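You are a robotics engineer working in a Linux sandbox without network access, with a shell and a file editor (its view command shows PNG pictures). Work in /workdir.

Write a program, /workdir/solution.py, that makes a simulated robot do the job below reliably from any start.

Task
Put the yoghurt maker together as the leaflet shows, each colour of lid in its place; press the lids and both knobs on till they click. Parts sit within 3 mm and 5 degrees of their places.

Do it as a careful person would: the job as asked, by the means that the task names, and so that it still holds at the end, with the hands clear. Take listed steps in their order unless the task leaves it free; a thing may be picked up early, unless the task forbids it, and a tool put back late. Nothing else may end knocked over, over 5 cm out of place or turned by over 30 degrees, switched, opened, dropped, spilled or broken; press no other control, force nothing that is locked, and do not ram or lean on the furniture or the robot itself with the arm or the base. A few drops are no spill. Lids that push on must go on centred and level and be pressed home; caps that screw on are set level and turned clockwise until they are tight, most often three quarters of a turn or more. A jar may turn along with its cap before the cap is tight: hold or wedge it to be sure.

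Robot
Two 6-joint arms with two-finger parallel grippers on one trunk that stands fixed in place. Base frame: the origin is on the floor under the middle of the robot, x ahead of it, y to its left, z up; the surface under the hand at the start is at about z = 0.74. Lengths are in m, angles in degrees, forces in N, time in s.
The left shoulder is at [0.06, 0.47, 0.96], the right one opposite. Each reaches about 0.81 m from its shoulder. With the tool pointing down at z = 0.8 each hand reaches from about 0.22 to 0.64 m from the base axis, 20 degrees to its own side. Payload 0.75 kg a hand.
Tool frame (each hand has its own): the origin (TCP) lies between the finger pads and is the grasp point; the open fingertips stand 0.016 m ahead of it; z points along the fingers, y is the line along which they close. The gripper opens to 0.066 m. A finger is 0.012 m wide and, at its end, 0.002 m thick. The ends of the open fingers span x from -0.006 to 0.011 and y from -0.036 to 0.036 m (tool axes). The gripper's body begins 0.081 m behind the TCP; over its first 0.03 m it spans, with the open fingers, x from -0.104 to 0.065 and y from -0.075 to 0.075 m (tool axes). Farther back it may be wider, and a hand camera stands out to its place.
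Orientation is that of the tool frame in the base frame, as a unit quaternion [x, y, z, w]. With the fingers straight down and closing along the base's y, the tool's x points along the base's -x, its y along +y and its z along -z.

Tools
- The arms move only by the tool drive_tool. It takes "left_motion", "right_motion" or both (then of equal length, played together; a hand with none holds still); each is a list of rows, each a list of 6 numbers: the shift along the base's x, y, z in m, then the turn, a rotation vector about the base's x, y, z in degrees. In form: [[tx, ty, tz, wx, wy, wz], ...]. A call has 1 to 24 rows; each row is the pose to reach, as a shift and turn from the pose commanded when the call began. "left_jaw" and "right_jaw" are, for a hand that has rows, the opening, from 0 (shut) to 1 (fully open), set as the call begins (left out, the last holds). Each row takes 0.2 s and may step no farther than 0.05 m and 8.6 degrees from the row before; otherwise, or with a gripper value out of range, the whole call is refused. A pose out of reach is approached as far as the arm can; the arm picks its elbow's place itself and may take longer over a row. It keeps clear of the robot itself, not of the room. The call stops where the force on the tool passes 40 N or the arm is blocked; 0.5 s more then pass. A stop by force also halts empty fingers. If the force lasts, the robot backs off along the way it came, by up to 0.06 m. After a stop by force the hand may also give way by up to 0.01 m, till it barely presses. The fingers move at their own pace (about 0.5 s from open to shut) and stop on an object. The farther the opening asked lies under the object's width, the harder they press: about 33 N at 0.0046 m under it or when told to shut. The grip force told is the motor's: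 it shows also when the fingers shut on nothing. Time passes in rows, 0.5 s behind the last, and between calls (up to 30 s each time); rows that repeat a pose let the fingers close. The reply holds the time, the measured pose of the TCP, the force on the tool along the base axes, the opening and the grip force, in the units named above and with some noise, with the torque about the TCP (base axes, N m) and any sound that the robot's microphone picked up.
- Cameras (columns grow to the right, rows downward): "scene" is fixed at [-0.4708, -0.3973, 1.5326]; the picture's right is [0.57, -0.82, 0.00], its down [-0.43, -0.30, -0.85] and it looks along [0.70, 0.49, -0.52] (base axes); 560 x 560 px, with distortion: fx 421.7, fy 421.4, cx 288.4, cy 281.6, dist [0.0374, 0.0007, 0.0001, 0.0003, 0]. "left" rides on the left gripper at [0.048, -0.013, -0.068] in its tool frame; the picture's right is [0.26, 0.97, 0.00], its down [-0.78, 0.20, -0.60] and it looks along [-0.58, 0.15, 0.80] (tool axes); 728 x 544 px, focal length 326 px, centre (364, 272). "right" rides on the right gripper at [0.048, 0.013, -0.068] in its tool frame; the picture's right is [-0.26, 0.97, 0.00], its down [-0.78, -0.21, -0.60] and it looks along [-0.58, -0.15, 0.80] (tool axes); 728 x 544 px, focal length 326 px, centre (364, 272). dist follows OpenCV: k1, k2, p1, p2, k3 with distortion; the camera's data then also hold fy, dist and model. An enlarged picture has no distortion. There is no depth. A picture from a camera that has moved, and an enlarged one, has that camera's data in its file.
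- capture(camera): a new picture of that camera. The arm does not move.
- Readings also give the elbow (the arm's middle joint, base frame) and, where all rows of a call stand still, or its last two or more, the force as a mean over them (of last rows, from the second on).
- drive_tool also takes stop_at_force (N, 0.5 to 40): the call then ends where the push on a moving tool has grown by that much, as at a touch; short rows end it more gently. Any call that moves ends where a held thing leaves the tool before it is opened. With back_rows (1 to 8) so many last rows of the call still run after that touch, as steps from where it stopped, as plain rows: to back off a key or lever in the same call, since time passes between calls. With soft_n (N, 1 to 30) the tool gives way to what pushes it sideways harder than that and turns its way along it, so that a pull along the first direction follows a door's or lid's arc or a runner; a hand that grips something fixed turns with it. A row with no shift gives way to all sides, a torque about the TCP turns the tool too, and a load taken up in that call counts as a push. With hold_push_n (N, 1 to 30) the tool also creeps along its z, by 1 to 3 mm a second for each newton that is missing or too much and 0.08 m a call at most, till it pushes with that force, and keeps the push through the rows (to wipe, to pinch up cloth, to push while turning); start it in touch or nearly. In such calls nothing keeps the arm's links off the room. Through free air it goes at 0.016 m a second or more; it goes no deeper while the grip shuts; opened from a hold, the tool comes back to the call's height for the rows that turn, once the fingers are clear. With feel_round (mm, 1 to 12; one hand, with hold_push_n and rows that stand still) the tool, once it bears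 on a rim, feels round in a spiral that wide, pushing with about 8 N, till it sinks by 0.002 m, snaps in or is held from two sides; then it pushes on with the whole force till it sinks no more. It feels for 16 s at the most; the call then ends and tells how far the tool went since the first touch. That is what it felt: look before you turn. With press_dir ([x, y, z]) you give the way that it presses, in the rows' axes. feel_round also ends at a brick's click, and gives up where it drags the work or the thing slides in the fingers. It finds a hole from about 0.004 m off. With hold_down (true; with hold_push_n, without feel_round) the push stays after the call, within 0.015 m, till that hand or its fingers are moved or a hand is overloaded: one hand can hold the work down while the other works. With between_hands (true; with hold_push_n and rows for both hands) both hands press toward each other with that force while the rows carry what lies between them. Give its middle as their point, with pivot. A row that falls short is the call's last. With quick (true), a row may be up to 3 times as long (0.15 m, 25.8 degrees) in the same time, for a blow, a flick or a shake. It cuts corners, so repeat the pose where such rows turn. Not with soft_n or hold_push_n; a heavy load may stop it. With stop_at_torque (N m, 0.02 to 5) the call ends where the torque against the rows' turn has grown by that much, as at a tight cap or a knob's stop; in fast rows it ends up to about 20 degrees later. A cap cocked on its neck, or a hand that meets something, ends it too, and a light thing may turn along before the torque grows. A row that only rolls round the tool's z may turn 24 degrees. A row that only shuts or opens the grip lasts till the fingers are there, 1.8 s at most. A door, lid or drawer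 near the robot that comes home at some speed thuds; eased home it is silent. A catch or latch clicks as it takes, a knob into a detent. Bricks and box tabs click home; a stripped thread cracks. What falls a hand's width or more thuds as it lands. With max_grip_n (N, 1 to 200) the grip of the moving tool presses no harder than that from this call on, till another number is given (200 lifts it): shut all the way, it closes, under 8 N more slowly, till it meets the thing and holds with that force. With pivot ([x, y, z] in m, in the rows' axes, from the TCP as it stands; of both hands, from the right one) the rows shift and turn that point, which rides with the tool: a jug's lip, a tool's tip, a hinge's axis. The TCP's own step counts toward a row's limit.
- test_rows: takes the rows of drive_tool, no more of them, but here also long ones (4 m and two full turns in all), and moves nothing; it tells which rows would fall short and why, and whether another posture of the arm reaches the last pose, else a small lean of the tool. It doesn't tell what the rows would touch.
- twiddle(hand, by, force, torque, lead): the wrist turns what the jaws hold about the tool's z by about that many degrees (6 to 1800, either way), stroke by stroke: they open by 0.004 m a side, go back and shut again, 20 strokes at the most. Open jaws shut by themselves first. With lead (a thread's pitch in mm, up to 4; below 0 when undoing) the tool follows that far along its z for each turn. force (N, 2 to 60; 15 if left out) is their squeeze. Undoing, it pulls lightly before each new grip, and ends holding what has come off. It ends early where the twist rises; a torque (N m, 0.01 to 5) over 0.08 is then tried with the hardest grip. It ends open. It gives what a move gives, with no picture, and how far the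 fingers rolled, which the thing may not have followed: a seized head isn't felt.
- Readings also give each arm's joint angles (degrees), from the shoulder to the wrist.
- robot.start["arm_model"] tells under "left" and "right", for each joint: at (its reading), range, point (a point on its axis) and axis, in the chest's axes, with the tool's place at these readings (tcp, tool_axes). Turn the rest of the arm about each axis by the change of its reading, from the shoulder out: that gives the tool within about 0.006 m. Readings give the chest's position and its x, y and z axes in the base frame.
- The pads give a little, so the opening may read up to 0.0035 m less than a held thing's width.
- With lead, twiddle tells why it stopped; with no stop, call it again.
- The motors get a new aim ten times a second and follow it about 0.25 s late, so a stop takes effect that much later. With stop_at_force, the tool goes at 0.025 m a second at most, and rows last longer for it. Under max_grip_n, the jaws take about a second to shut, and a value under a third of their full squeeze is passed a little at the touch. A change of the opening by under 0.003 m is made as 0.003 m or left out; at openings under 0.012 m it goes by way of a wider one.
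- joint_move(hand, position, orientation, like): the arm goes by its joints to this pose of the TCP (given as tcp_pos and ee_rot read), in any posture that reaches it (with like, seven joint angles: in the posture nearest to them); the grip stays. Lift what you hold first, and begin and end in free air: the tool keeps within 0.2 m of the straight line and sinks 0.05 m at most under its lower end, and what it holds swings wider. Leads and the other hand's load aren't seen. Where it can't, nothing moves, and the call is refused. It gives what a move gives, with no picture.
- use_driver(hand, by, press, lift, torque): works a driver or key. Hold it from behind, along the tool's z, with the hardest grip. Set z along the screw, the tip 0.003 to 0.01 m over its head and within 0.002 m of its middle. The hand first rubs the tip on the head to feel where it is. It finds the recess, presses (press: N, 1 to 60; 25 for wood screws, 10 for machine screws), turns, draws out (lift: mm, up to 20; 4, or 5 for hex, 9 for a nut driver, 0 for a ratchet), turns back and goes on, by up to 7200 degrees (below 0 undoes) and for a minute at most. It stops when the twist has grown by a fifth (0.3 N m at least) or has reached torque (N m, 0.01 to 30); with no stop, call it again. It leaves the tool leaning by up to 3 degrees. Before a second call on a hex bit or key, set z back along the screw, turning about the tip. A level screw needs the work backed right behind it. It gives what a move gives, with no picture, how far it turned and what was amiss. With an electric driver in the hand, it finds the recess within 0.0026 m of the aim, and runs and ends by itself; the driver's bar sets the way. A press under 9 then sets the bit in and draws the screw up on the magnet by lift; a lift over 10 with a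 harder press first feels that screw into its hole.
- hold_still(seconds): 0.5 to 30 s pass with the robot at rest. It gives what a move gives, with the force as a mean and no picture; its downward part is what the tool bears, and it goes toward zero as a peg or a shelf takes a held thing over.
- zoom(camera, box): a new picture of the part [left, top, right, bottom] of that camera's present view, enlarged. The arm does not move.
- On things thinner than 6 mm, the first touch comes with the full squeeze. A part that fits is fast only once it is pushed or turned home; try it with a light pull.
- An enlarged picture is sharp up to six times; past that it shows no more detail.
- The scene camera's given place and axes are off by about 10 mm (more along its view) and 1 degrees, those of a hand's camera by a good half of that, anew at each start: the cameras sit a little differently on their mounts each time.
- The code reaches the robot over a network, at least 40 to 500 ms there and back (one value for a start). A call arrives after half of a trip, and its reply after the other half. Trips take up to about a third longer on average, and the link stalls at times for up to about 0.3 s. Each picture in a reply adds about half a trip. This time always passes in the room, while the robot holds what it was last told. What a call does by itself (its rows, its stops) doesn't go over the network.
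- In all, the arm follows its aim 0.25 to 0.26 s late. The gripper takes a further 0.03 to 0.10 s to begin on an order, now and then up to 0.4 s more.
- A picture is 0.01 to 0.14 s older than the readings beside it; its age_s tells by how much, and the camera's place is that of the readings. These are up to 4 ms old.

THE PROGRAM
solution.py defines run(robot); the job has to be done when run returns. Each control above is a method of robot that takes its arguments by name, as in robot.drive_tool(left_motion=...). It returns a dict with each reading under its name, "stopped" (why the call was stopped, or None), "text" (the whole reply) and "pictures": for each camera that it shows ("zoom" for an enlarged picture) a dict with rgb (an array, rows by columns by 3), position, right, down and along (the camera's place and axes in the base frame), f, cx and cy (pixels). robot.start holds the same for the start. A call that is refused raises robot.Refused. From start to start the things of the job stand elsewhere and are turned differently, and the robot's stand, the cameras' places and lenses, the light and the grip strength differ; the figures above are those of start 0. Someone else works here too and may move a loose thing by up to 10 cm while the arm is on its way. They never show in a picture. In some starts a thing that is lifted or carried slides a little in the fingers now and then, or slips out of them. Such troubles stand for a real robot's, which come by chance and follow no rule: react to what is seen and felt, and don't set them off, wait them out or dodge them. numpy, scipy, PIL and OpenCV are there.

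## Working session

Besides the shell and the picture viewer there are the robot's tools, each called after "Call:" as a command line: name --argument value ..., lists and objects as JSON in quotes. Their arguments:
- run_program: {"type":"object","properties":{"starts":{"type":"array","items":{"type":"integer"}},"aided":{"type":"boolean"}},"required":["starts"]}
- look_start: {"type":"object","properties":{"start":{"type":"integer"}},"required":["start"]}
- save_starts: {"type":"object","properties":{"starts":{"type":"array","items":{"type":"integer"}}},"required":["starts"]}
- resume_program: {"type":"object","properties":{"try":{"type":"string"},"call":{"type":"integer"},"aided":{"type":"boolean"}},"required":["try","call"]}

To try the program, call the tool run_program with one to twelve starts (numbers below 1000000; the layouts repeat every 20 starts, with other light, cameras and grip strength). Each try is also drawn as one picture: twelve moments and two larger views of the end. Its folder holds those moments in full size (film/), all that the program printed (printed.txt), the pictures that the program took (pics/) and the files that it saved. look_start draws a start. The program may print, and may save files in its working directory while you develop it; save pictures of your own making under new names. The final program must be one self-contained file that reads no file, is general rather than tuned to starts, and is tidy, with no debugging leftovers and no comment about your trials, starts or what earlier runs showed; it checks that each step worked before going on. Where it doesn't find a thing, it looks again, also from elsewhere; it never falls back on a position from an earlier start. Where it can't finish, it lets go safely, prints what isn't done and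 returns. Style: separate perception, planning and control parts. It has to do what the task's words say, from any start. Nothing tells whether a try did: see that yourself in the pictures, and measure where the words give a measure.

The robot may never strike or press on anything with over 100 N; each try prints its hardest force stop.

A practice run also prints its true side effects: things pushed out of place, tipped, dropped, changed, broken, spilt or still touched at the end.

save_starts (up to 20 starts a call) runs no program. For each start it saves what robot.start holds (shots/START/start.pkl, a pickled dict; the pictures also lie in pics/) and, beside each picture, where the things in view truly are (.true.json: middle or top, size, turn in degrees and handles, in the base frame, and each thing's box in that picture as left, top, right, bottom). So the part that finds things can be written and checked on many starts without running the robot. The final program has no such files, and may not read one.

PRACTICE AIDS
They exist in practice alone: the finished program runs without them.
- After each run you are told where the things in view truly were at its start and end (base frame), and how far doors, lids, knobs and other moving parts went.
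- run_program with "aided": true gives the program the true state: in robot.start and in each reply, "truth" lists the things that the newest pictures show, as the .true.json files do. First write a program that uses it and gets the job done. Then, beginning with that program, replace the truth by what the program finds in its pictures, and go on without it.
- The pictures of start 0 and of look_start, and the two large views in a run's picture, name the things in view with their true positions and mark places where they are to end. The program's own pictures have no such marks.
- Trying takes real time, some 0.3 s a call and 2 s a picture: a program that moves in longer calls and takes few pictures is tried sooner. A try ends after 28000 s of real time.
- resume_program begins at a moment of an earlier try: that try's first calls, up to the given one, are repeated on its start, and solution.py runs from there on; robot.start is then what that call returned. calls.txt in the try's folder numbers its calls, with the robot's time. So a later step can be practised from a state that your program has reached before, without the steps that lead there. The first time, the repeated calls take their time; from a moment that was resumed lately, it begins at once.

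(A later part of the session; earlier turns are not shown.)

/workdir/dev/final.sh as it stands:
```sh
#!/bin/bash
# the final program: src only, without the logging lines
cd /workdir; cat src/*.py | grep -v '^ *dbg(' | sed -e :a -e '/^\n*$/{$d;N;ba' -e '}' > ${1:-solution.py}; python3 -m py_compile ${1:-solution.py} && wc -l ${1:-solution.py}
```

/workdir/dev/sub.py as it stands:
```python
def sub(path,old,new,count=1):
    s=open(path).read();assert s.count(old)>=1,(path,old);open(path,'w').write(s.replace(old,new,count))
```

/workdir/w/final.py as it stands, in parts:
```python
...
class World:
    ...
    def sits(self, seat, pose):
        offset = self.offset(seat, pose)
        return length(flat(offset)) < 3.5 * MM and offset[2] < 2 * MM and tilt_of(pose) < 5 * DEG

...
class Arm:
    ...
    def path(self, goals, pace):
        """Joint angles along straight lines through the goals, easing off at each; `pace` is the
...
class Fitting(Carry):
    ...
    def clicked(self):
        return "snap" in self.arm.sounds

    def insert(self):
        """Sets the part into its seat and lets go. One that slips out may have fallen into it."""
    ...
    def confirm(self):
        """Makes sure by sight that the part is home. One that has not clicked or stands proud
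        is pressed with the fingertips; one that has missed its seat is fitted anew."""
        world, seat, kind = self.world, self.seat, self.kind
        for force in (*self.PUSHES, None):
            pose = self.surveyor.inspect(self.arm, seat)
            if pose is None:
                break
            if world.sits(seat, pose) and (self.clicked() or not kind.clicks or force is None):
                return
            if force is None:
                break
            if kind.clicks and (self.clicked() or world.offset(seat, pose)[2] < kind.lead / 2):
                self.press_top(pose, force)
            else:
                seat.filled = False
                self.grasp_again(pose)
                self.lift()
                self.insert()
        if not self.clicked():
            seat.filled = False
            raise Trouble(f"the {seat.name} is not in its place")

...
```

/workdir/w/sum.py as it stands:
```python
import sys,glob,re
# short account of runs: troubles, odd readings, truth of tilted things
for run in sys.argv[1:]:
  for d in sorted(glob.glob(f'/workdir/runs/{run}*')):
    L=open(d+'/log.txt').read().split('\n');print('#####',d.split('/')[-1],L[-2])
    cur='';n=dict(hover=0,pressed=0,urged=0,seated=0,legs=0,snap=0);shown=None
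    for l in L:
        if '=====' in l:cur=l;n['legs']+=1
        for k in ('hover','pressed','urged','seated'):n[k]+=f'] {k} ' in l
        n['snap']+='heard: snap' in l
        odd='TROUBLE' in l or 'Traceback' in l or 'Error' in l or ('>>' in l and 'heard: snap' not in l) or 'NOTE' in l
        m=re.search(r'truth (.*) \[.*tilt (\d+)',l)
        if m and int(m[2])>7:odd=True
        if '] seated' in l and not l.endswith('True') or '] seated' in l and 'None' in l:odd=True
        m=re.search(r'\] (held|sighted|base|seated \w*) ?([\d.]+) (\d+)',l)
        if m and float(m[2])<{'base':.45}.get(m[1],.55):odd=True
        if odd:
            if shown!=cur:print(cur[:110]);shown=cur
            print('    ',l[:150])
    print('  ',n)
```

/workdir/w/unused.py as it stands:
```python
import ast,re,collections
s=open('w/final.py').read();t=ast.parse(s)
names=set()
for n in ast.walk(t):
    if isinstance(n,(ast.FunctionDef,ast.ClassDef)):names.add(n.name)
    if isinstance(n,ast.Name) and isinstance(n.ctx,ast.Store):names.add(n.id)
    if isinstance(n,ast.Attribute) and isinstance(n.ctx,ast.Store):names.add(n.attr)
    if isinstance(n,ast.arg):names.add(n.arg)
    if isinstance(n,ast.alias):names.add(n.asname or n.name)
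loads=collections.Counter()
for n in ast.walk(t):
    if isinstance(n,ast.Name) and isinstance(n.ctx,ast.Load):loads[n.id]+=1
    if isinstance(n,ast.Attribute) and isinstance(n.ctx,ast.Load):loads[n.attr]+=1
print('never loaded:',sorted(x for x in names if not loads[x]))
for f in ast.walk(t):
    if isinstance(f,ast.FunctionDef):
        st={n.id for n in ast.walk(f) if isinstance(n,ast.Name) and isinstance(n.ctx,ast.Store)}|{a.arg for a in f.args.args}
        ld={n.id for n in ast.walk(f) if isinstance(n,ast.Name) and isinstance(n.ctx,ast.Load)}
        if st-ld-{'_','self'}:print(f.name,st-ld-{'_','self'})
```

Call:
run_program --starts '[32,34,38,39,41,44,55,56]' --aided true

```text
start 32: the program ran to its end; ended at 1306 s after 770 calls; force stops 0; side effects: none; picture: runs/025_start32/film.png
truly, at the start (base frame, m): yoghurt maker middle [0.458, 0.084, 0.768], turned -87.0 degrees; stoneware jar middle [0.54, -0.24, 0.777], turned 180.0 degrees; stoneware jar middle [0.54, -0.31, 0.777], turned 180.0 degrees; stoneware jar middle [0.47, -0.24, 0.777], turned 180.0 degrees; stoneware jar middle [0.47, -0.31, 0.777], turned 180.0 degrees; stoneware jar middle [0.54, -0.17, 0.777], turned 180.0 degrees; stoneware jar middle [0.47, -0.17, 0.777], turned 180.0 degrees; stoneware jar middle [0.641, -0.216, 0.771], turned 123.0 degrees; yoghurt maker dome middle [0.48, 0.319, 0.775], turned -89.0 degrees; jar lid middle [0.4, -0.24, 0.752], turned 180.0 degrees; jar lid middle [0.33, -0.17, 0.752], turned 180.0 degrees; jar lid middle [0.4, -0.31, 0.752], turned 180.0 degrees; jar lid middle [0.33, -0.24, 0.752], turned 180.0 degrees; jar lid middle [0.4, -0.1, 0.752], turned 180.0 degrees; jar lid middle [0.4, -0.17, 0.752], turned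 180.0 degrees; jar lid middle [0.33, -0.31, 0.752], turned 180.0 degrees
truly, at the end (base frame, m): yoghurt maker middle [0.458, 0.084, 0.768], turned -87.0 degrees; stoneware jar middle [0.476, 0.15, 0.801], turned -153.0 degrees; stoneware jar middle [0.422, 0.116, 0.801], turned 117.0 degrees; stoneware jar middle [0.479, 0.086, 0.801], turned -135.0 degrees; stoneware jar middle [0.425, 0.05, 0.801], turned -165.0 degrees; stoneware jar middle [0.534, 0.121, 0.801], turned -141.0 degrees; stoneware jar middle [0.537, 0.056, 0.801], turned -141.0 degrees; stoneware jar middle [0.483, 0.019, 0.801], turned 150.0 degrees; yoghurt maker dome middle [0.48, 0.086, 0.823], turned -113.0 degrees; jar lid middle [0.479, 0.086, 0.828], turned -123.0 degrees; jar lid middle [0.476, 0.15, 0.828], turned -147.0 degrees; jar lid middle [0.425, 0.05, 0.828], turned -137.0 degrees; jar lid middle [0.422, 0.116, 0.828], turned -136.0 degrees; jar lid middle [0.483, 0.019, 0.828], turned 169.0 degrees; jar lid middle [0.534, 0.121, 0.828], turned -140.0 degrees; jar lid middle [0.537, 0.056, 0.828], turned -134.0 degrees
Looking again: the jar has slipped from the fingers.
The yoghurt maker is put together.

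start 34: the program ran to its end; ended at 1269 s after 774 calls; force stops 0; side effects: none; picture: runs/025_start34/film.png
truly, at the start (base frame, m): yoghurt maker middle [0.5, 0.123, 0.768], turned -87.0 degrees; stoneware jar middle [0.59, -0.19, 0.777], turned 180.0 degrees; stoneware jar middle [0.59, -0.26, 0.777], turned 180.0 degrees; stoneware jar middle [0.52, -0.19, 0.777], turned 180.0 degrees; stoneware jar middle [0.52, -0.26, 0.777], turned 180.0 degrees; stoneware jar middle [0.59, -0.12, 0.777], turned 180.0 degrees; stoneware jar middle [0.52, -0.12, 0.777], turned 180.0 degrees; stoneware jar middle [0.59, -0.05, 0.777], turned 180.0 degrees; yoghurt maker dome middle [0.503, 0.384, 0.775], turned -98.0 degrees; jar lid middle [0.45, -0.19, 0.752], turned 180.0 degrees; jar lid middle [0.38, -0.12, 0.752], turned 180.0 degrees; jar lid middle [0.45, -0.26, 0.752], turned 180.0 degrees; jar lid middle [0.38, -0.19, 0.752], turned 180.0 degrees; jar lid middle [0.45, -0.05, 0.752], turned 180.0 degrees; jar lid middle [0.45, -0.12, 0.752], turned 180.0 degrees; jar lid middle [0.38, -0.26, 0.752], turned 180.0 degrees
truly, at the end (base frame, m): yoghurt maker middle [0.5, 0.123, 0.768], turned -87.0 degrees; stoneware jar middle [0.467, 0.09, 0.801], turned -122.0 degrees; stoneware jar middle [0.522, 0.125, 0.801], turned -122.0 degrees; stoneware jar middle [0.525, 0.06, 0.801], turned -143.0 degrees; stoneware jar middle [0.576, 0.16, 0.801], turned -131.0 degrees; stoneware jar middle [0.518, 0.19, 0.801], turned -141.0 degrees; stoneware jar middle [0.58, 0.095, 0.801], turned -139.0 degrees; stoneware jar middle [0.463, 0.154, 0.801], turned -129.0 degrees; yoghurt maker dome middle [0.522, 0.125, 0.823], turned -123.0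 degrees; jar lid middle [0.522, 0.125, 0.828], turned -126.0 degrees; jar lid middle [0.518, 0.19, 0.828], turned -131.0 degrees; jar lid middle [0.467, 0.09, 0.828], turned -137.0 degrees; jar lid middle [0.576, 0.16, 0.828], turned -137.0 degrees; jar lid middle [0.525, 0.06, 0.828], turned -168.0 degrees; jar lid middle [0.463, 0.154, 0.828], turned -132.0 degrees; jar lid middle [0.58, 0.095, 0.828], turned -139.0 degrees
Looking again: the lid has gone from its place.
The yoghurt maker is put together.

start 38: the program ran to its end; ended at 1158 s after 680 calls; force stops 0; side effects: none; picture: runs/025_start38/film.png
truly, at the start (base frame, m): yoghurt maker middle [0.47, 0.024, 0.768], turned -92.0 degrees; stoneware jar middle [0.54, -0.29, 0.777], turned 180.0 degrees; stoneware jar middle [0.54, -0.36, 0.777], turned 180.0 degrees; stoneware jar middle [0.47, -0.29, 0.777], turned 180.0 degrees; stoneware jar middle [0.47, -0.36, 0.777], turned 180.0 degrees; stoneware jar middle [0.54, -0.22, 0.777], turned 180.0 degrees; stoneware jar middle [0.47, -0.22, 0.777], turned 180.0 degrees; stoneware jar middle [0.696, -0.34, 0.771], turned -46.0 degrees; yoghurt maker dome middle [0.452, 0.272, 0.775], turned 15.0 degrees; jar lid middle [0.4, -0.29, 0.752], turned 180.0 degrees; jar lid middle [0.33, -0.22, 0.752], turned 180.0 degrees; jar lid middle [0.4, -0.36, 0.752], turned 180.0 degrees; jar lid middle [0.33, -0.29, 0.752], turned 180.0 degrees; jar lid middle [0.4, -0.15, 0.752], turned 180.0 degrees; jar lid middle [0.4, -0.22, 0.752], turned 180.0 degrees; jar lid middle [0.33, -0.36, 0.752], turned 180.0 degrees
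truly, at the end (base frame, m): yoghurt maker middle [0.469, 0.023, 0.768], turned -91.0 degrees; stoneware jar middle [0.49, -0.043, 0.801], turned -173.0 degrees; stoneware jar middle [0.491, 0.023, 0.801], turned -164.0 degrees; stoneware jar middle [0.491, 0.088, 0.801], turned -137.0 degrees; stoneware jar middle [0.436, 0.056, 0.801], turned -117.0 degrees; stoneware jar middle [0.434, -0.008, 0.801], turned -178.0 degrees; stoneware jar middle [0.547, 0.055, 0.801], turned -143.0 degrees; stoneware jar middle [0.547, -0.01, 0.801], turned -13.0 degrees; yoghurt maker dome middle [0.491, 0.024, 0.823], turned -1.0 degrees; jar lid middle [0.491, 0.023, 0.828], turned -128.0 degrees; jar lid middle [0.491, 0.088, 0.828], turned -131.0 degrees; jar lid middle [0.547, -0.01, 0.828], turned -107.0 degrees; jar lid middle [0.436, 0.056, 0.828], turned -124.0 degrees; jar lid middle [0.49, -0.043, 0.828], turned 180.0 degrees; jar lid middle [0.547, 0.055, 0.828], turned -141.0 degrees; jar lid middle [0.434, -0.008, 0.828], turned -158.0 degrees
Looking again: the dome has slipped from the fingers.
The yoghurt maker is put together.

start 39: the program ran to its end; ended at 1058 s after 651 calls; force stops 0; side effects: none; picture: runs/025_start39/film.png
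truly, at the start (base frame, m): yoghurt maker middle [0.429, 0.049, 0.768], turned -89.0 degrees; stoneware jar middle [0.54, -0.29, 0.777], turned 180.0 degrees; stoneware jar middle [0.54, -0.36, 0.777], turned 180.0 degrees; stoneware jar middle [0.47, -0.29, 0.777], turned 180.0 degrees; stoneware jar middle [0.47, -0.36, 0.777], turned 180.0 degrees; stoneware jar middle [0.54, -0.22, 0.777], turned 180.0 degrees; stoneware jar middle [0.47, -0.22, 0.777], turned 180.0 degrees; stoneware jar middle [0.61, -0.342, 0.771], turned -174.0 degrees; yoghurt maker dome middle [0.459, 0.339, 0.775], turned 104.0 degrees; jar lid middle [0.4, -0.29, 0.752], turned 180.0 degrees; jar lid middle [0.33, -0.22, 0.752], turned 180.0 degrees; jar lid middle [0.4, -0.36, 0.752], turned 180.0 degrees; jar lid middle [0.33, -0.29, 0.752], turned 180.0 degrees; jar lid middle [0.4, -0.15, 0.752], turned 180.0 degrees; jar lid middle [0.4, -0.22, 0.752], turned 180.0 degrees; jar lid middle [0.33, -0.36, 0.752], turned 180.0 degrees
truly, at the end (base frame, m): yoghurt maker middle [0.429, 0.049, 0.768], turned -89.0 degrees; stoneware jar middle [0.451, 0.049, 0.801], turned -142.0 degrees; stoneware jar middle [0.507, 0.019, 0.801], turned -158.0 degrees; stoneware jar middle [0.449, 0.115, 0.801], turned -140.0 degrees; stoneware jar middle [0.393, 0.08, 0.801], turned -136.0 degrees; stoneware jar middle [0.396, 0.016, 0.801], turned -177.0 degrees; stoneware jar middle [0.507, 0.083, 0.801], turned -145.0 degrees; stoneware jar middle [0.452, -0.016, 0.801], turned -139.0 degrees; yoghurt maker dome middle [0.451, 0.05, 0.823], turned 75.0 degrees; jar lid middle [0.451, 0.049, 0.828], turned -110.0 degrees; jar lid middle [0.449, 0.115, 0.828], turned -141.0 degrees; jar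 lid middle [0.396, 0.016, 0.828], turned -154.0 degrees; jar lid middle [0.393, 0.08, 0.828], turned -126.0 degrees; jar lid middle [0.452, -0.016, 0.828], turned 173.0 degrees; jar lid middle [0.507, 0.083, 0.828], turned -135.0 degrees; jar lid middle [0.507, 0.019, 0.828], turned -122.0 degrees
The yoghurt maker is put together.

start 41: the program ran to its end; ended at 1235 s after 686 calls; force stops 0; side effects: none; picture: runs/025_start41/film.png
truly, at the start (base frame, m): yoghurt maker middle [0.398, 0.078, 0.768], turned -83.0 degrees; stoneware jar middle [0.49, -0.24, 0.777], turned -180.0 degrees; stoneware jar middle [0.49, -0.31, 0.777], turned -180.0 degrees; stoneware jar middle [0.42, -0.24, 0.777], turned -180.0 degrees; stoneware jar middle [0.42, -0.31, 0.777], turned -180.0 degrees; stoneware jar middle [0.49, -0.17, 0.777], turned -180.0 degrees; stoneware jar middle [0.42, -0.17, 0.777], turned -180.0 degrees; stoneware jar middle [0.502, -0.095, 0.777], turned 75.0 degrees; yoghurt maker dome middle [0.361, 0.359, 0.775], turned 24.0 degrees; jar lid middle [0.35, -0.24, 0.752], turned -180.0 degrees; jar lid middle [0.28, -0.17, 0.752], turned 180.0 degrees; jar lid middle [0.35, -0.31, 0.752], turned -180.0 degrees; jar lid middle [0.28, -0.24, 0.752], turned 180.0 degrees; jar lid middle [0.35, -0.1, 0.752], turned -180.0 degrees; jar lid middle [0.35, -0.17, 0.752], turned -180.0 degrees; jar lid middle [0.28, -0.31, 0.752], turned -180.0 degrees
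truly, at the end (base frame, m): yoghurt maker middle [0.398, 0.078, 0.768], turned -83.0 degrees; stoneware jar middle [0.412, 0.145, 0.801], turned -141.0 degrees; stoneware jar middle [0.36, 0.105, 0.801], turned -136.0 degrees; stoneware jar middle [0.419, 0.08, 0.801], turned -135.0 degrees; stoneware jar middle [0.368, 0.041, 0.801], turned -170.0 degrees; stoneware jar middle [0.472, 0.119, 0.801], turned -123.0 degrees; stoneware jar middle [0.479, 0.056, 0.801], turned -138.0 degrees; stoneware jar middle [0.428, 0.016, 0.801], turned 94.0 degrees; yoghurt maker dome middle [0.42, 0.081, 0.823], turned -2.0 degrees; jar lid middle [0.419, 0.08, 0.828], turned 157.0 degrees; jar lid middle [0.412, 0.145, 0.828], turned -146.0 degrees; jar lid middle [0.368, 0.041, 0.828], turned -164.0 degrees; jar lid middle [0.472, 0.119, 0.828], turned -121.0 degrees; jar lid middle [0.428, 0.016, 0.828], turned 170.0 degrees; jar lid middle [0.36, 0.105, 0.828], turned -147.0 degrees; jar lid middle [0.479, 0.056, 0.828], turned -145.0 degrees
Looking again: the jar has slipped from the fingers.
Looking again: the jar has slipped from the fingers.
The yoghurt maker is put together.

start 44: the program ran to its end; ended at 1039 s after 603 calls; force stops 0; side effects: none; picture: runs/025_start44/film.png
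truly, at the start (base frame, m): yoghurt maker middle [0.487, 0.024, 0.768], turned -90.0 degrees; stoneware jar middle [0.59, -0.29, 0.777], turned 180.0 degrees; stoneware jar middle [0.59, -0.36, 0.777], turned 180.0 degrees; stoneware jar middle [0.52, -0.29, 0.777], turned 180.0 degrees; stoneware jar middle [0.52, -0.36, 0.777], turned 180.0 degrees; stoneware jar middle [0.59, -0.22, 0.777], turned 180.0 degrees; stoneware jar middle [0.52, -0.22, 0.777], turned 180.0 degrees; stoneware jar middle [0.701, -0.384, 0.771], turned 114.0 degrees; yoghurt maker dome middle [0.506, 0.274, 0.775], turned -86.0 degrees; jar lid middle [0.45, -0.29, 0.752], turned 180.0 degrees; jar lid middle [0.38, -0.22, 0.752], turned 180.0 degrees; jar lid middle [0.45, -0.36, 0.752], turned 180.0 degrees; jar lid middle [0.38, -0.29, 0.752], turned 180.0 degrees; jar lid middle [0.45, -0.15, 0.752], turned 180.0 degrees; jar lid middle [0.45, -0.22, 0.752], turned 180.0 degrees; jar lid middle [0.38, -0.36, 0.752], turned 180.0 degrees
truly, at the end (base frame, m): yoghurt maker middle [0.487, 0.024, 0.768], turned -90.0 degrees; stoneware jar middle [0.508, 0.089, 0.801], turned -140.0 degrees; stoneware jar middle [0.452, -0.009, 0.801], turned -178.0 degrees; stoneware jar middle [0.509, -0.042, 0.801], turned -158.0 degrees; stoneware jar middle [0.509, 0.023, 0.801], turned -160.0 degrees; stoneware jar middle [0.453, 0.057, 0.801], turned -120.0 degrees; stoneware jar middle [0.565, 0.057, 0.801], turned -143.0 degrees; stoneware jar middle [0.565, -0.009, 0.801], turned 140.0 degrees; yoghurt maker dome middle [0.509, 0.024, 0.823], turned -106.0 degrees; jar lid middle [0.509, 0.023, 0.828], turned -145.0 degrees; jar lid middle [0.508, 0.089, 0.828], turned -119.0 degrees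; jar lid middle [0.565, -0.009, 0.828], turned -118.0 degrees; jar lid middle [0.453, 0.057, 0.828], turned -132.0 degrees; jar lid middle [0.509, -0.042, 0.828], turned -175.0 degrees; jar lid middle [0.565, 0.057, 0.828], turned -112.0 degrees; jar lid middle [0.452, -0.009, 0.828], turned -161.0 degrees
The yoghurt maker is put together.

start 55: the program ran to its end; ended at 158 s after 87 calls; force stops 0; side effects: none; picture: runs/025_start55/film.png
truly, at the start (base frame, m): yoghurt maker middle [0.405, 0.018, 0.768], turned -89.0 degrees; stoneware jar middle [0.49, -0.29, 0.777], turned 180.0 degrees; stoneware jar middle [0.49, -0.36, 0.777], turned 180.0 degrees; stoneware jar middle [0.42, -0.29, 0.777], turned 180.0 degrees; stoneware jar middle [0.42, -0.36, 0.777], turned 180.0 degrees; stoneware jar middle [0.49, -0.22, 0.777], turned 180.0 degrees; stoneware jar middle [0.42, -0.22, 0.777], turned 180.0 degrees; stoneware jar middle [0.635, -0.365, 0.771], turned -179.0 degrees; yoghurt maker dome middle [0.362, 0.25, 0.775], turned 86.0 degrees; jar lid middle [0.35, -0.29, 0.752], turned 180.0 degrees; jar lid middle [0.28, -0.22, 0.752], turned 180.0 degrees; jar lid middle [0.35, -0.36, 0.752], turned 180.0 degrees; jar lid middle [0.28, -0.29, 0.752], turned 180.0 degrees; jar lid middle [0.35, -0.15, 0.752], turned 180.0 degrees; jar lid middle [0.35, -0.22, 0.752], turned 180.0 degrees; jar lid middle [0.28, -0.36, 0.752], turned 180.0 degrees
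truly, at the end (base frame, m): yoghurt maker middle [0.405, 0.019, 0.768], turned -89.0 degrees; stoneware jar middle [0.49, -0.29, 0.777], turned 180.0 degrees; stoneware jar middle [0.42, -0.29, 0.777], turned 180.0 degrees; stoneware jar middle [0.49, -0.22, 0.777], turned 180.0 degrees; stoneware jar middle [0.42, -0.22, 0.777], turned 180.0 degrees; stoneware jar middle [0.635, -0.365, 0.771], turned -179.0 degrees; yoghurt maker dome middle [0.362, 0.25, 0.775], turned 86.0 degrees; jar lid middle [0.35, -0.29, 0.752], turned 180.0 degrees; jar lid middle [0.28, -0.22, 0.752], turned 180.0 degrees; jar lid middle [0.35, -0.36, 0.752], turned 180.0 degrees; jar lid middle [0.28, -0.29, 0.752], turned 180.0 degrees; jar lid middle [0.35, -0.15, 0.752], turned 180.0 degrees; jar lid middle [0.35, -0.22, 0.752], turned 180.0 degrees; jar lid middle [0.28, -0.36, 0.752], turned 180.0 degrees; dome knob middle [0.42, -0.15, 0.759], turned 180.0 degrees; timer knob middle [0.303, 0.017, 0.779], turned 151.0 degrees
~^^^^^^^^^^^^^^^^^^^^^^^^^^^^^^^^^^^^^^^^^^
  File "solution.py", line 1665, in move
    if not self.drive(rows, **options):
           ~~~~~~~~~~^^^^^^^^^^^^^^^^^
  File "solution.py", line 1635, in drive
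    self.call(difference(forward(np.array(commands) + torques / self.STIFFNESS),
    ~~~~~~~~~^^^^^^^^^^^^^^^^^^^^^^^^^^^^^^^^^^^^^^^^^^^^^^^^^^^^^^^^^^^^^^^^^^^
                         forward(self.joints - self.SAG + self.slack)), **options)
                         ^^^^^^^^^^^^^^^^^^^^^^^^^^^^^^^^^^^^^^^^^^^^^^^^^^^^^^^^^
  File "solution.py", line 1622, in call
    self.note(self.robot.drive_tool(**options))
              ~~~~~~~~~~~~~~~~~~~~~^^^^^^^^^^^
  File "solution.py", line 2377, in f
    r=getattr(s._r,name)(**k);s._rec(name,k,r);return r
                              ~~~~~~^^^^^^^^^^
  File "solution.py", line 2373, in _rec
    _watch()
    ~~~~~~^^
  File "solution.py", line 2360, in _watch
    if _STATE['n']>58 and (c[2]<.81 or tl>5) or 'maker'==t['name'][-5:]:dbg('      truth',t['name'],c*1e3,'tilt',tl,'yaw',t['yaw'])
                                                                                                                          ~^^^^^^^
KeyError: 'yaw'

start 56: the program ran to its end; ended at 995 s after 622 calls; force stops 0; side effects: none; picture: runs/025_start56/film.png
truly, at the start (base frame, m): yoghurt maker middle [0.448, 0.035, 0.768], turned -90.0 degrees; stoneware jar middle [0.54, -0.29, 0.777], turned 180.0 degrees; stoneware jar middle [0.54, -0.36, 0.777], turned 180.0 degrees; stoneware jar middle [0.47, -0.29, 0.777], turned 180.0 degrees; stoneware jar middle [0.47, -0.36, 0.777], turned 180.0 degrees; stoneware jar middle [0.54, -0.22, 0.777], turned 180.0 degrees; stoneware jar middle [0.47, -0.22, 0.777], turned 180.0 degrees; stoneware jar middle [0.672, -0.41, 0.771], turned -67.0 degrees; yoghurt maker dome middle [0.446, 0.286, 0.775], turned -68.0 degrees; jar lid middle [0.4, -0.29, 0.752],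 turned 180.0 degrees; jar lid middle [0.33, -0.22, 0.752], turned 180.0 degrees; jar lid middle [0.4, -0.36, 0.752], turned 180.0 degrees; jar lid middle [0.33, -0.29, 0.752], turned 180.0 degrees; jar lid middle [0.4, -0.15, 0.752], turned 180.0 degrees; jar lid middle [0.4, -0.22, 0.752], turned 180.0 degrees; jar lid middle [0.33, -0.36, 0.752], turned 180.0 degrees
truly, at the end (base frame, m): yoghurt maker middle [0.447, 0.034, 0.768], turned -89.0 degrees; stoneware jar middle [0.467, 0.1, 0.801], turned -133.0 degrees; stoneware jar middle [0.412, 0.066, 0.801], turned -137.0 degrees; stoneware jar middle [0.469, 0.035, 0.801], turned -148.0 degrees; stoneware jar middle [0.469, -0.03, 0.801], turned -163.0 degrees; stoneware jar middle [0.413, 0.001, 0.801], turned 169.0 degrees; stoneware jar middle [0.525, 0.068, 0.801], turned -141.0 degrees; stoneware jar middle [0.526, 0.003, 0.801], turned -27.0 degrees; yoghurt maker dome middle [0.468, 0.034, 0.823], turned -89.0 degrees; jar lid middle [0.469, 0.035, 0.828], turned -114.0 degrees; jar lid middle [0.467, 0.1, 0.828], turned -147.0 degrees; jar lid middle [0.526, 0.003, 0.828], turned 174.0 degrees; jar lid middle [0.412, 0.066, 0.828], turned -132.0 degrees; jar lid middle [0.469, -0.03, 0.828], turned 170.0 degrees; jar lid middle [0.525, 0.068, 0.828], turned -130.0 degrees; jar lid middle [0.413, 0.001, 0.828], turned -172.0 degrees
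The yoghurt maker is put together.
```

```bash
cd /workdir; sed -i "s/'yaw',t\['yaw'\])/'yaw',t.get('yaw'))/" dev/harness.py; grep -v "^ *File\|^    \|part \|sight " runs/025_start55/log.txt | tail -22 | cut -c1-180; python3 w/sum.py 025_start32 025_start34 025_start38 025_start39 025_start41 025_start44 025_start56 2>&1 | cut -c1-190; for r in runs/025_*; do echo -n "$r: "; grep "part dome clear" $r/log.txt | cut -c2-5 | tr '\n' ' '; echo; done
```

```text
[  75  135.3] held 0.75 69 [-0.47 -0.59  0.2   0.45  0.31 -0.  ] 26.80
[  75  135.3] base 0.80 820 [ 0.15  0.08 -0.38 -0.05  0.06  0.01]
[  76  137.7]       truth timer knob [303.  16. 802.] tilt 1 yaw 151.00
[  77  138.5]       truth timer knob [301.  15. 792.] tilt 0 yaw 151.00
[  78  139.4]       truth timer knob [304.  20. 798.] tilt 1 yaw 151.00
[  78  139.4] hover [ 1.24  2.75 17.81]
[  78  139.4] aimed [ 1.24  2.75 17.81] 0.19
[  79  140.5]       truth timer knob [303.  17. 783.] tilt 1 yaw 151.00
[  79  140.5] dipped [ 0.51 -0.79  2.6 ] 1.21 [-3.8 -9.8  2.2]
[  80  143.5]       truth timer knob [303.  17. 779.] tilt 0 yaw 151.00
[  80  143.5]    >> drive_tool ['heard: snap']
[  80  143.5] pressed 30 [ 1.29 -0.83 -1.36] 0.38 [-1.6 -4.9  0.2] 26.80
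[  84  147.5] base 0.79 1168 [ 0.12 -0.06 -0.37 -0.04 -0.04  0.  ]
[  84  147.5] seated snap 1.00 27 [-0.16  0.11 -0.18] 1.10 None True
[  84  147.5] perched snap 1.00 27 [-0.39 -0.62  6.87] 1.90 None False
[  86  152.0] base 0.73 707 [-0.2  -0.27 -0.52 -0.09 -0.01 -0.02]
[  86  152.0] seated snap 0.81 97 [ 0.36  0.73 -1.64] 0.57 black True
[  86  152.0] ===== jar 7 terracotta right tilt 16.00 from [ 630.5  -362.2   740.26] spot None
[  87  158.0] Traceback (most recent call last):
KeyError: 'yaw'

[  87  158.0] real 192.64 cpu 32.33 MB 540
##### 025_start32 [ 770 1306.2] real 1460.16 cpu 125.63 MB 593
[ 313  533.7] ===== jar 4 terracotta left tilt 0.00 from [333.22 -20.84 740.  ] spot None
     [ 324  553.7]       truth stoneware jar [279.  15. 763.] tilt 90 yaw -121.00
     [ 324  553.7]    >> drive_tool ['stopped in row 6 (left hand): the held thing left the tool; the commanded pose is now the measured one']
     [ 325  554.9] TROUBLE the jar has slipped from the fingers
[ 356  595.3] ===== jar 4 terracotta right tilt TURN from [296.69  -0.73 762.52] spot [ 0.45 -0.28  0.77]
     [ 370  636.7]       truth stoneware jar [279.  15. 874.] tilt 90 yaw -121.00
     [ 371  641.4]       truth stoneware jar [321. -69. 883.] tilt 90 yaw -180.00
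     [ 372  646.0]       truth stoneware jar [ 398. -214.  884.] tilt 89 yaw 74.00
     [ 373  650.4]       truth stoneware jar [ 434. -277.  883.] tilt 90 yaw 30.00
     [ 375  652.0]       truth stoneware jar [ 470. -311.  877.] tilt 91 yaw 30.00
     [ 376  656.8]       truth stoneware jar [ 473. -311.  778.] tilt 91 yaw 30.00
     [ 377  658.1]       truth stoneware jar [ 470. -310.  769.] tilt 90 yaw 30.00
[ 379  660.5] ===== jar 4 terracotta right tilt TURN from [ 446.51 -283.54  768.13] spot [ 0.61 -0.05  0.74]
     [ 387  678.5]       truth stoneware jar [ 472. -269.  882.] tilt 69 yaw 46.00
     [ 388  682.7]       truth stoneware jar [ 483. -197.  899.] tilt 23 yaw 95.00
[ 541  935.1] ===== lid of jar 1 white right tilt 0.00 from [ 392.58 -240.72  744.52] spot [ 0.34 -0.02  0.74]
     [ 556  958.2] held 0.41 85 [ -2.55  -0.11   1.35   0.83 -12.43  -0.  ] 47.70
     [ 556  958.2] held 0.46 92 [ -3.48  -0.05   2.27   0.29 -15.62  -0.  ] 47.70
     [ 557  960.7]       truth jar lid [343. -19. 861.] tilt 15 yaw -157.00
     [ 558  965.7]       truth jar lid [342. -20. 757.] tilt 16 yaw -158.00
     [ 559  966.9]       truth jar lid [342. -20. 753.] tilt 15 yaw -157.00
     [ 561  969.0]       truth jar lid [344. -16. 752.] tilt 14 yaw -157.00
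   {'hover': 17, 'pressed': 18, 'urged': 4, 'seated': 18, 'legs': 32, 'snap': 9}
##### 025_start34 [ 774 1268.9] real 1405.60 cpu 119.62 MB 605
[ 563  931.3] ===== lid of jar 5 blue left tilt 0.00 from [349.69  25.76 740.  ] spot None
     [ 566  940.2] sighted 0.14 35 [0.68 0.24 0.46] 740.46 None
     [ 568  942.8] TROUBLE the lid has gone from its place
[ 679 1120.2] ===== lid of jar 4 yellow left tilt 0.00 from [349.32  24.43 740.  ] spot None
     [ 693 1143.1] held 0.53 124 [ 1.04 -0.14  0.36 -1.13 -3.04 -0.  ] 48.10
   {'hover': 17, 'pressed': 17, 'urged': 3, 'seated': 18, 'legs': 32, 'snap': 9}
##### 025_start38 [ 680 1158.3] real 1325.82 cpu 101.96 MB 558
[  62  118.6] ===== timer knob black right tilt 8.00 from [ 327.85 -151.25  745.14] spot None
     [  89  173.4] seated  1.00 19 [ 0.02  0.17 -0.05] 0.23 None True
     [  98  190.8] seated snap 1.00 29 [-0.07  0.13 -0.18] 0.66 None True
[ 552  956.8] ===== dome clear left tilt 20.00 from [452.08 269.44 740.79] spot None
     [ 564  978.1]    >> drive_tool ['heard: thud', 'stopped in row 6 (left hand): the held thing left the tool; the commanded pose is now the measured one
     [ 565  979.3] TROUBLE the dome has slipped from the fingers
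[ 637 1090.6] ===== dome knob green right tilt 24.00 from [ 468.44 -151.94  744.92] spot None
     [ 661 1131.1] NOTE centring [-2.32 -0.39 -0.08]
   {'hover': 22, 'pressed': 19, 'urged': 8, 'seated': 22, 'legs': 22, 'snap': 9}
##### 025_start39 [ 651 1057.5] real 1229.12 cpu 95.29 MB 575
[ 549  911.4] ===== lid of jar 4 yellow left tilt 4.00 from [305.93 -50.5  740.  ] spot None
     [ 571  946.5] seated snap 0.54 114 [-0.72  0.02  0.65] 1.28 yellow True
[ 571  946.5] ===== dome clear left tilt 8.00 from [462.17 342.35 739.02] spot None
     [ 597  983.5] base 0.44 623 [ 0.22 -0.22 -0.51 -0.01  0.05 -0.03]
[ 597  983.5] ===== dome knob green right tilt 24.00 from [ 473.74 -147.36  745.02] spot None
     [ 628 1028.7] NOTE centring [-1.69  0.32 -0.04]
   {'hover': 19, 'pressed': 17, 'urged': 8, 'seated': 19, 'legs': 24, 'snap': 9}
##### 025_start41 [ 686 1234.7] real 1427.89 cpu 111.05 MB 557
[ 123  236.9] ===== jar 6 terracotta right tilt 12.00 from [500.28 -90.37 745.47] spot None
     [ 138  266.4]    >> drive_tool ['stopped in row 6 (right hand): the held thing left the tool; the commanded pose is now the measured one']
     [ 139  267.8] TROUBLE the jar has slipped from the fingers
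[ 234  434.7] ===== jar 1 terracotta right tilt 0.00 from [ 419.8  -237.13  745.79] spot [ 0.28 -0.1   0.74]
     [ 243  454.2]    >> drive_tool ['stopped in row 6 (right hand): the held thing left the tool; the commanded pose is now the measured one']
     [ 244  455.6] TROUBLE the jar has slipped from the fingers
   {'hover': 18, 'pressed': 17, 'urged': 4, 'seated': 18, 'legs': 26, 'snap': 9}
##### 025_start44 [ 603 1038.8] real 1195.12 cpu 91.79 MB 597
[ 550  956.0] ===== dome knob green right tilt 28.00 from [ 520.84 -149.05  743.7 ] spot None
     [ 571  993.8] NOTE centring [ 1.63  0.52 -0.27]
     [ 585 1012.0] NOTE centring [-1.15 -1.2   0.37]
   {'hover': 19, 'pressed': 17, 'urged': 5, 'seated': 20, 'legs': 22, 'snap': 9}
##### 025_start56 [ 622  994.6] real 1169.59 cpu 91.93 MB 557
[  62  112.4] ===== timer knob black right tilt 8.00 from [ 328.27 -150.27  747.22] spot None
     [  87  156.5] seated snap 1.00 7 [-0.32  0.03 -0.03] 0.13 None True
[ 418  678.7] ===== lid of jar 1 white right tilt 0.00 from [ 399.05 -290.32  745.89] spot [ 0.31 -0.06  0.74]
     [ 433  701.1] held 0.52 97 [-1.13 -0.15  0.95  0.27 -3.55  0.  ] 47.70
   {'hover': 19, 'pressed': 17, 'urged': 4, 'seated': 19, 'legs': 22, 'snap': 9}
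runs/025_start32:   62  356 
runs/025_start34:   62  599 
runs/025_start38:   62  596 
runs/025_start39:   62 
runs/025_start41:   62  170  275 
runs/025_start44:   62 
runs/025_start55:   62 
runs/025_start56:   62 
```

```bash
cd /workdir && awk -F'[][ ]+' '$2>=62 && $2<=100' runs/025_start38/log.txt | grep -v "part " | cut -c1-150; awk -F'[][ ]+' '$2>=596' runs/025_start38/log.txt | grep -v "part " | cut -c1-150 | head -70
```

```text
[  62  118.6] spots 46
[  62  118.6] ===== timer knob black right tilt 8.00 from [ 327.85 -151.25  745.14] spot None
[  65  134.0] sighted 0.74 100 [0.85 0.36 0.49] 745.62 black
[  65  134.0] mind 0.73 431
[  66  136.4] above [-1.56  0.5   2.55]
[  67  138.0] down [ 1.07 -1.69  1.48]
[  71  142.1] settled [ 0.43 -0.51  1.08]
[  72  143.2] gripped 26.90 32.80
[  75  147.8] held 0.68 62 [-0.08  0.07 -0.16 -0.07  0.05 -0.  ] 26.90
[  75  147.8] base 0.82 740 [ 0.23  0.13  0.02 -0.01  0.05 -0.  ]
[  80  154.8] hover [ 1.67  2.55 17.33]
[  80  154.8] aimed [ 1.67  2.55 17.33] 0.63
[  81  156.1] dipped [0.21 0.16 8.91] 0.07 [-5.8 -7.2  2.5]
[  82  159.2] urged [ 0.17 -0.27  5.43] 0.37 [-3.9 -6.8 -0.9]
[  83  162.7] pressed 30 [ 0.03  0.06 -1.95] 0.37 [ 8.3 13.3 -1.2] 26.90
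[  84  165.9] pressed 35 [-0.06 -1.52  0.15] 0.73 [ -6.5 -10.   -1.7] 26.90
[  85  169.0] pressed 35 [-0.13 -1.18 -1.93] 0.40 [-3.5 -6.7 -0.6] 26.90
[  89  173.4] base 0.84 1262 [-0.39 -0.25  0.02 -0.02  0.02  0.57]
[  89  173.4] seated  1.00 19 [ 0.02  0.17 -0.05] 0.23 None True
[  89  173.4] perched  1.00 18 [-0.48 -1.09  6.97] 1.08 None False
[  91  177.6] base 0.80 731 [-0.39  0.84  0.26 -0.01  0.02 -0.01]
[  91  177.6] seated  0.82 98 [0.32 0.48 0.63] 0.34 black True
[  95  187.8]    >> drive_tool ['heard: snap']
[  98  190.8] base 0.84 1227 [-0.12 -0.98  0.04 -0.03  0.05 -0.01]
[  98  190.8] seated snap 1.00 29 [-0.07  0.13 -0.18] 0.66 None True
[  98  190.8] perched snap 1.00 28 [-0.58 -1.2   6.78] 1.40 None False
[ 100  195.1] base 0.80 714 [ 0.14  0.87 -0.04  0.    0.01  0.01]
[ 100  195.1] seated snap 0.81 96 [ 0.19  0.37 -0.43] 0.35 black True
[ 100  195.1] ===== jar 7 terracotta right tilt 28.00 from [ 691.29 -343.82  741.04] spot None
[ 596 1029.2] ===== dome clear left tilt 20.00 from [444.2  242.54 740.84] spot None
[ 599 1038.1] sighted 0.79 252 [ 0.5   0.26 -0.07] 740.77 clear
[ 599 1038.1] mind 0.75 48
[ 600 1040.7] above [0.87 0.09 2.58]
[ 601 1042.1] down [-2.12  1.85  1.46]
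[ 606 1047.5] settled [0.52 0.09 0.01]
[ 607 1048.7] gripped 7.00 32.80
[ 610 1053.0] held 0.68 101 [-0.55 -0.25  0.04  0.02 -0.31  0.  ] 7.00
[ 610 1053.0] base 0.54 543 [ 0.11 -0.29 -0.41 -0.07 -0.06 -0.19]
[ 615 1061.4] hover [ 1.42  0.27 12.52]
[ 618 1064.4] aimed [ 1.38 -2.05 15.51] 0.29
[ 619 1065.6] dipped [-1.47  0.3   9.07] 0.53 [-8.6  8.  -0.9]
[ 620 1068.7] urged [-1.56  0.1   7.4 ] 0.66 [-3.5  4.4 -3.3]
[ 623 1071.9] held 0.66 97 [-0.98  0.04  0.13 -0.15 -0.97 -0.  ] 7.00
[ 623 1071.9] base 0.57 559 [-0.19  0.28 -0.37 -0.07 -0.09 -0.06]
[ 625 1076.5] hover [ 0.92  1.02 13.58]
[ 631 1082.4] aimed [ 1.48 -1.3  12.56] 0.49
[ 632 1083.7] dipped [-0.34  0.46  2.23] 0.28 [-2.9  3.7  0. ]
[ 633 1086.9] pressed 4 [0.37 0.93 0.5 ] 0.11 [ 1.2 -1.8  0.2] 7.00
[ 637 1090.6] base 0.57 670 [ 0.11  0.33 -0.25 -0.11 -0.03  0.06]
[ 637 1090.6] seated  0.91 230 [0.53 1.07 0.03] 0.38 clear True
[ 637 1090.6] ===== dome knob green right tilt 24.00 from [ 468.44 -151.94  744.92] spot None
[ 640 1099.7] sighted 0.90 135 [ 0.29 -0.58  0.7 ] 745.62 green
[ 640 1099.7] mind 0.69 188
[ 641 1102.3] above [-1.66 -0.67  3.28]
[ 643 1104.9] down [-1.09  0.28  3.42]
[ 646 1108.5] settled [ 0.14 -1.41 -0.64]
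[ 647 1109.7] gripped 30.20 32.80
[ 650 1114.0] held 0.84 101 [ 0.07 -0.22 -0.32  0.27  0.22  0.  ] 30.20
[ 650 1114.0] base 0.58 536 [ 0.37 -0.38  0.4  -0.1   0.02  0.03]
[ 650 1114.0] under 0.96 158 [0.35 0.95 0.1 ]
[ 652 1118.3] hover [-0.09  0.48 15.16]
[ 653 1119.4] aimed [-0.01  0.74 14.87] 0.06
[ 654 1120.6] dipped [-0.59 -0.94  5.58] 0.53 [-1.4 -1.1  3. ]
[ 655 1124.0]    >> drive_tool ['heard: snap']
[ 655 1124.0] pressed 30 [-1.62 -0.98 -0.91] 0.27 [-6.9 -7.6 -1.3] 30.20
[ 659 1128.1] base 0.51 611 [-0.24 -0.16 -0.13 -0.17  0.04  0.08]
[ 659 1128.1] seated snap 0.91 138 [-1.63  0.31 -1.24] 0.14 green True
[ 661 1131.1] base 0.53 617 [-0.01  0.3  -0.13 -0.05 -0.01 -0.16]
[ 661 1131.1] seated snap 0.94 255 [-2.32 -0.39 -0.08] 0.35 clear True
[ 661 1131.1] NOTE centring [-2.32 -0.39 -0.08]
[ 663 1135.5] above [ 0.64 -1.04  5.03]
[ 664 1137.5] down [ 0.37 -0.48 -4.49]
[ 671 1145.0] settled [0.16 0.66 0.34]
[ 672 1146.1] gripped 30.20 32.50
[ 678 1152.2] base 0.58 720 [ 0.06 -0.22 -0.19 -0.33 -0.12 -0.31]
[ 678 1152.2] seated snap 0.91 229 [-0.4   1.33  0.02] 0.38 clear True
[ 680 1158.3] real 1325.82 cpu 101.96 MB 558
```

```bash
cd /workdir && cat > w/ed7.py <<'EOF'
import sys; sys.path.insert(0,'dev')
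from sub import sub
sub('src/80_job.py','''            if world.sits(seat, pose) and (self.clicked() or not kind.clicks or force is None):
                return
            if force is None:
                break
''','''            if world.sits(seat, pose) and (self.clicked() or not kind.clicks):
                return
            if force is None:
                if not world.sits(seat, pose):
                    break
                print(f"The {seat.name} is in its place, but no click was heard.")
                return
''')
EOF
python3 w/ed7.py; dev/final.sh; awk 'length>100{print FILENAME": "FNR": "length}' solution.py; cp solution.py w/final.py; python3 w/unused.py; grep -n "dbg\|truth\|open(\|pickle\|TODO\|start [0-9]\|run [0-9]" solution.py; grep -n "#" solution.py | grep -v "# ----" | cut -c1-130; cp -r src w/src_026
```

```text
2323 solution.py
never loaded: ['_', '__add__']
30:# Geometry. A pose is a 4 x 4 matrix; lengths are in m, angles in radians.
141:# The things of the job, as solids of revolution with their foot at z = 0.
244:    rim: tuple              # r and z of the edge by which it is sought
245:    width: float            # between the fingers
246:    tips: float             # height over its foot down to which the fingertips reach
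247:    lead: float             # how far it goes into or over what takes it
248:    play: float             # how far it may sit off the middle of its seat
281:# Colours as a and b over L + 16 in Lab, which a brighter light leaves the same.
284:# How far the reflection of a lamp may take each of them.
287:PRINT_STRENGTH = 0.6    # the leaflet's colours are this much paler than the parts'
289:# The base. Its x axis points away from the control box, so that its y points to the left.
309:# The leaflet: x up along its slope, y to the left, z out of its face.
316:# Its view from above, with the control box at the bottom: the lids in the order of SOCKETS.
327:# The hand, in the tool's frame. Each section of a finger gives z, the span in x, and the span
328:# in y, counted outward from the plane of the pad.
361:# An arm's kinematics, and how the true arm differs from its readings.
421:    # Likely sizes of the errors: joint zeros, the camera's shift and turn, the arm's shift.
495:# Perception: pictures, and fitting a shape's edges to them.
560:    support: float          # share of the edge points in view that lie on an edge
561:    matched: int            # their number
562:    strain: float           # distance from the expected pose, in standard deviations
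563:    spread: np.ndarray      # covariance of the shift of the shape's foot and of its turn
697:# Perception: finding things anywhere in a picture.
859:# Perception: the loose parts and the bare table.
906:    # A jar's glaze looks grey wherever it is seen at a slant, so either of two faces will do.
913:    patches = np.array([lid + 8.2 * MM * CIRCLE for lid in PLAN_LIDS])    # clear of the knob
1063:# Perception: learning the arms' errors from pictures of the base.
1138:# Planning: what is known of the table, and how a hand keeps clear of it.
1141:STAND_FRONT, STAND_TOP = 0.19, 0.84     # the robot's own stand, which overlooks the table
1151:    colour: str             # for a lid, None until the leaflet is read
1152:    under: "Seat" = None    # the seat whose part bears this one
1163:        self.deserted = []      # parts as they were thought to stand where none was found
1164:        self.snags = deque(maxlen=6)    # points at which a fingertip was held up
1165:        self.spots = []         # points of the table and the tray on which a part stands firmly
1280:# Planning: where to look from, and how to come at a part or a seat.
1283:SIGHT = unit(np.array([-0.3, 0, 0.95]))     # the camera's freest line of sight, in tool axes
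1287:AWKWARD_COST = 3.0                          # of a grasp with the wrist nearly straight
1420:    tilt: int               # index into TILTS; None for a part that lies on its side
1496:# Planning: standing up a jar that has fallen over.
1500:ROLLS = np.arange(-24, 25, 8) * DEG     # of the hand about a lying jar's axis
1501:TURNING_ROOM = 25 * MM      # how much higher a jar is carried when it is to be turned
1571:# Control: one arm, moved by true poses.
1586:    # A joint sticks while its command lies within SLACK of where it is, less SAG.
1589:    STIFFNESS = np.array([77, 260, 280, 55, 76, 50])    # N m a radian
1599:        self.held = None        # the pose, in the tool's frame, of the part between the fingers
1750:# Control: looking round.
1757:    # Distance, swing, slant and roll of the views of the base from which an arm is calibrated.
1760:    # The points of the table at which each camera is aimed to see all that its arm can reach.
1766:    # Swing, slant and distance of each round of such views, and the least worth of a find.
1966:# Control: fetching and fitting the parts.
1969:TOUCH = 24      # N; the joints' friction alone can read as two thirds of this
2120:    PUSHES = (30, 35, 35)       # N, till the part clicks
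2254:    SETBACKS = 7        # in a row
2260:        self.last_taken = []    # where the last part was to be taken
```

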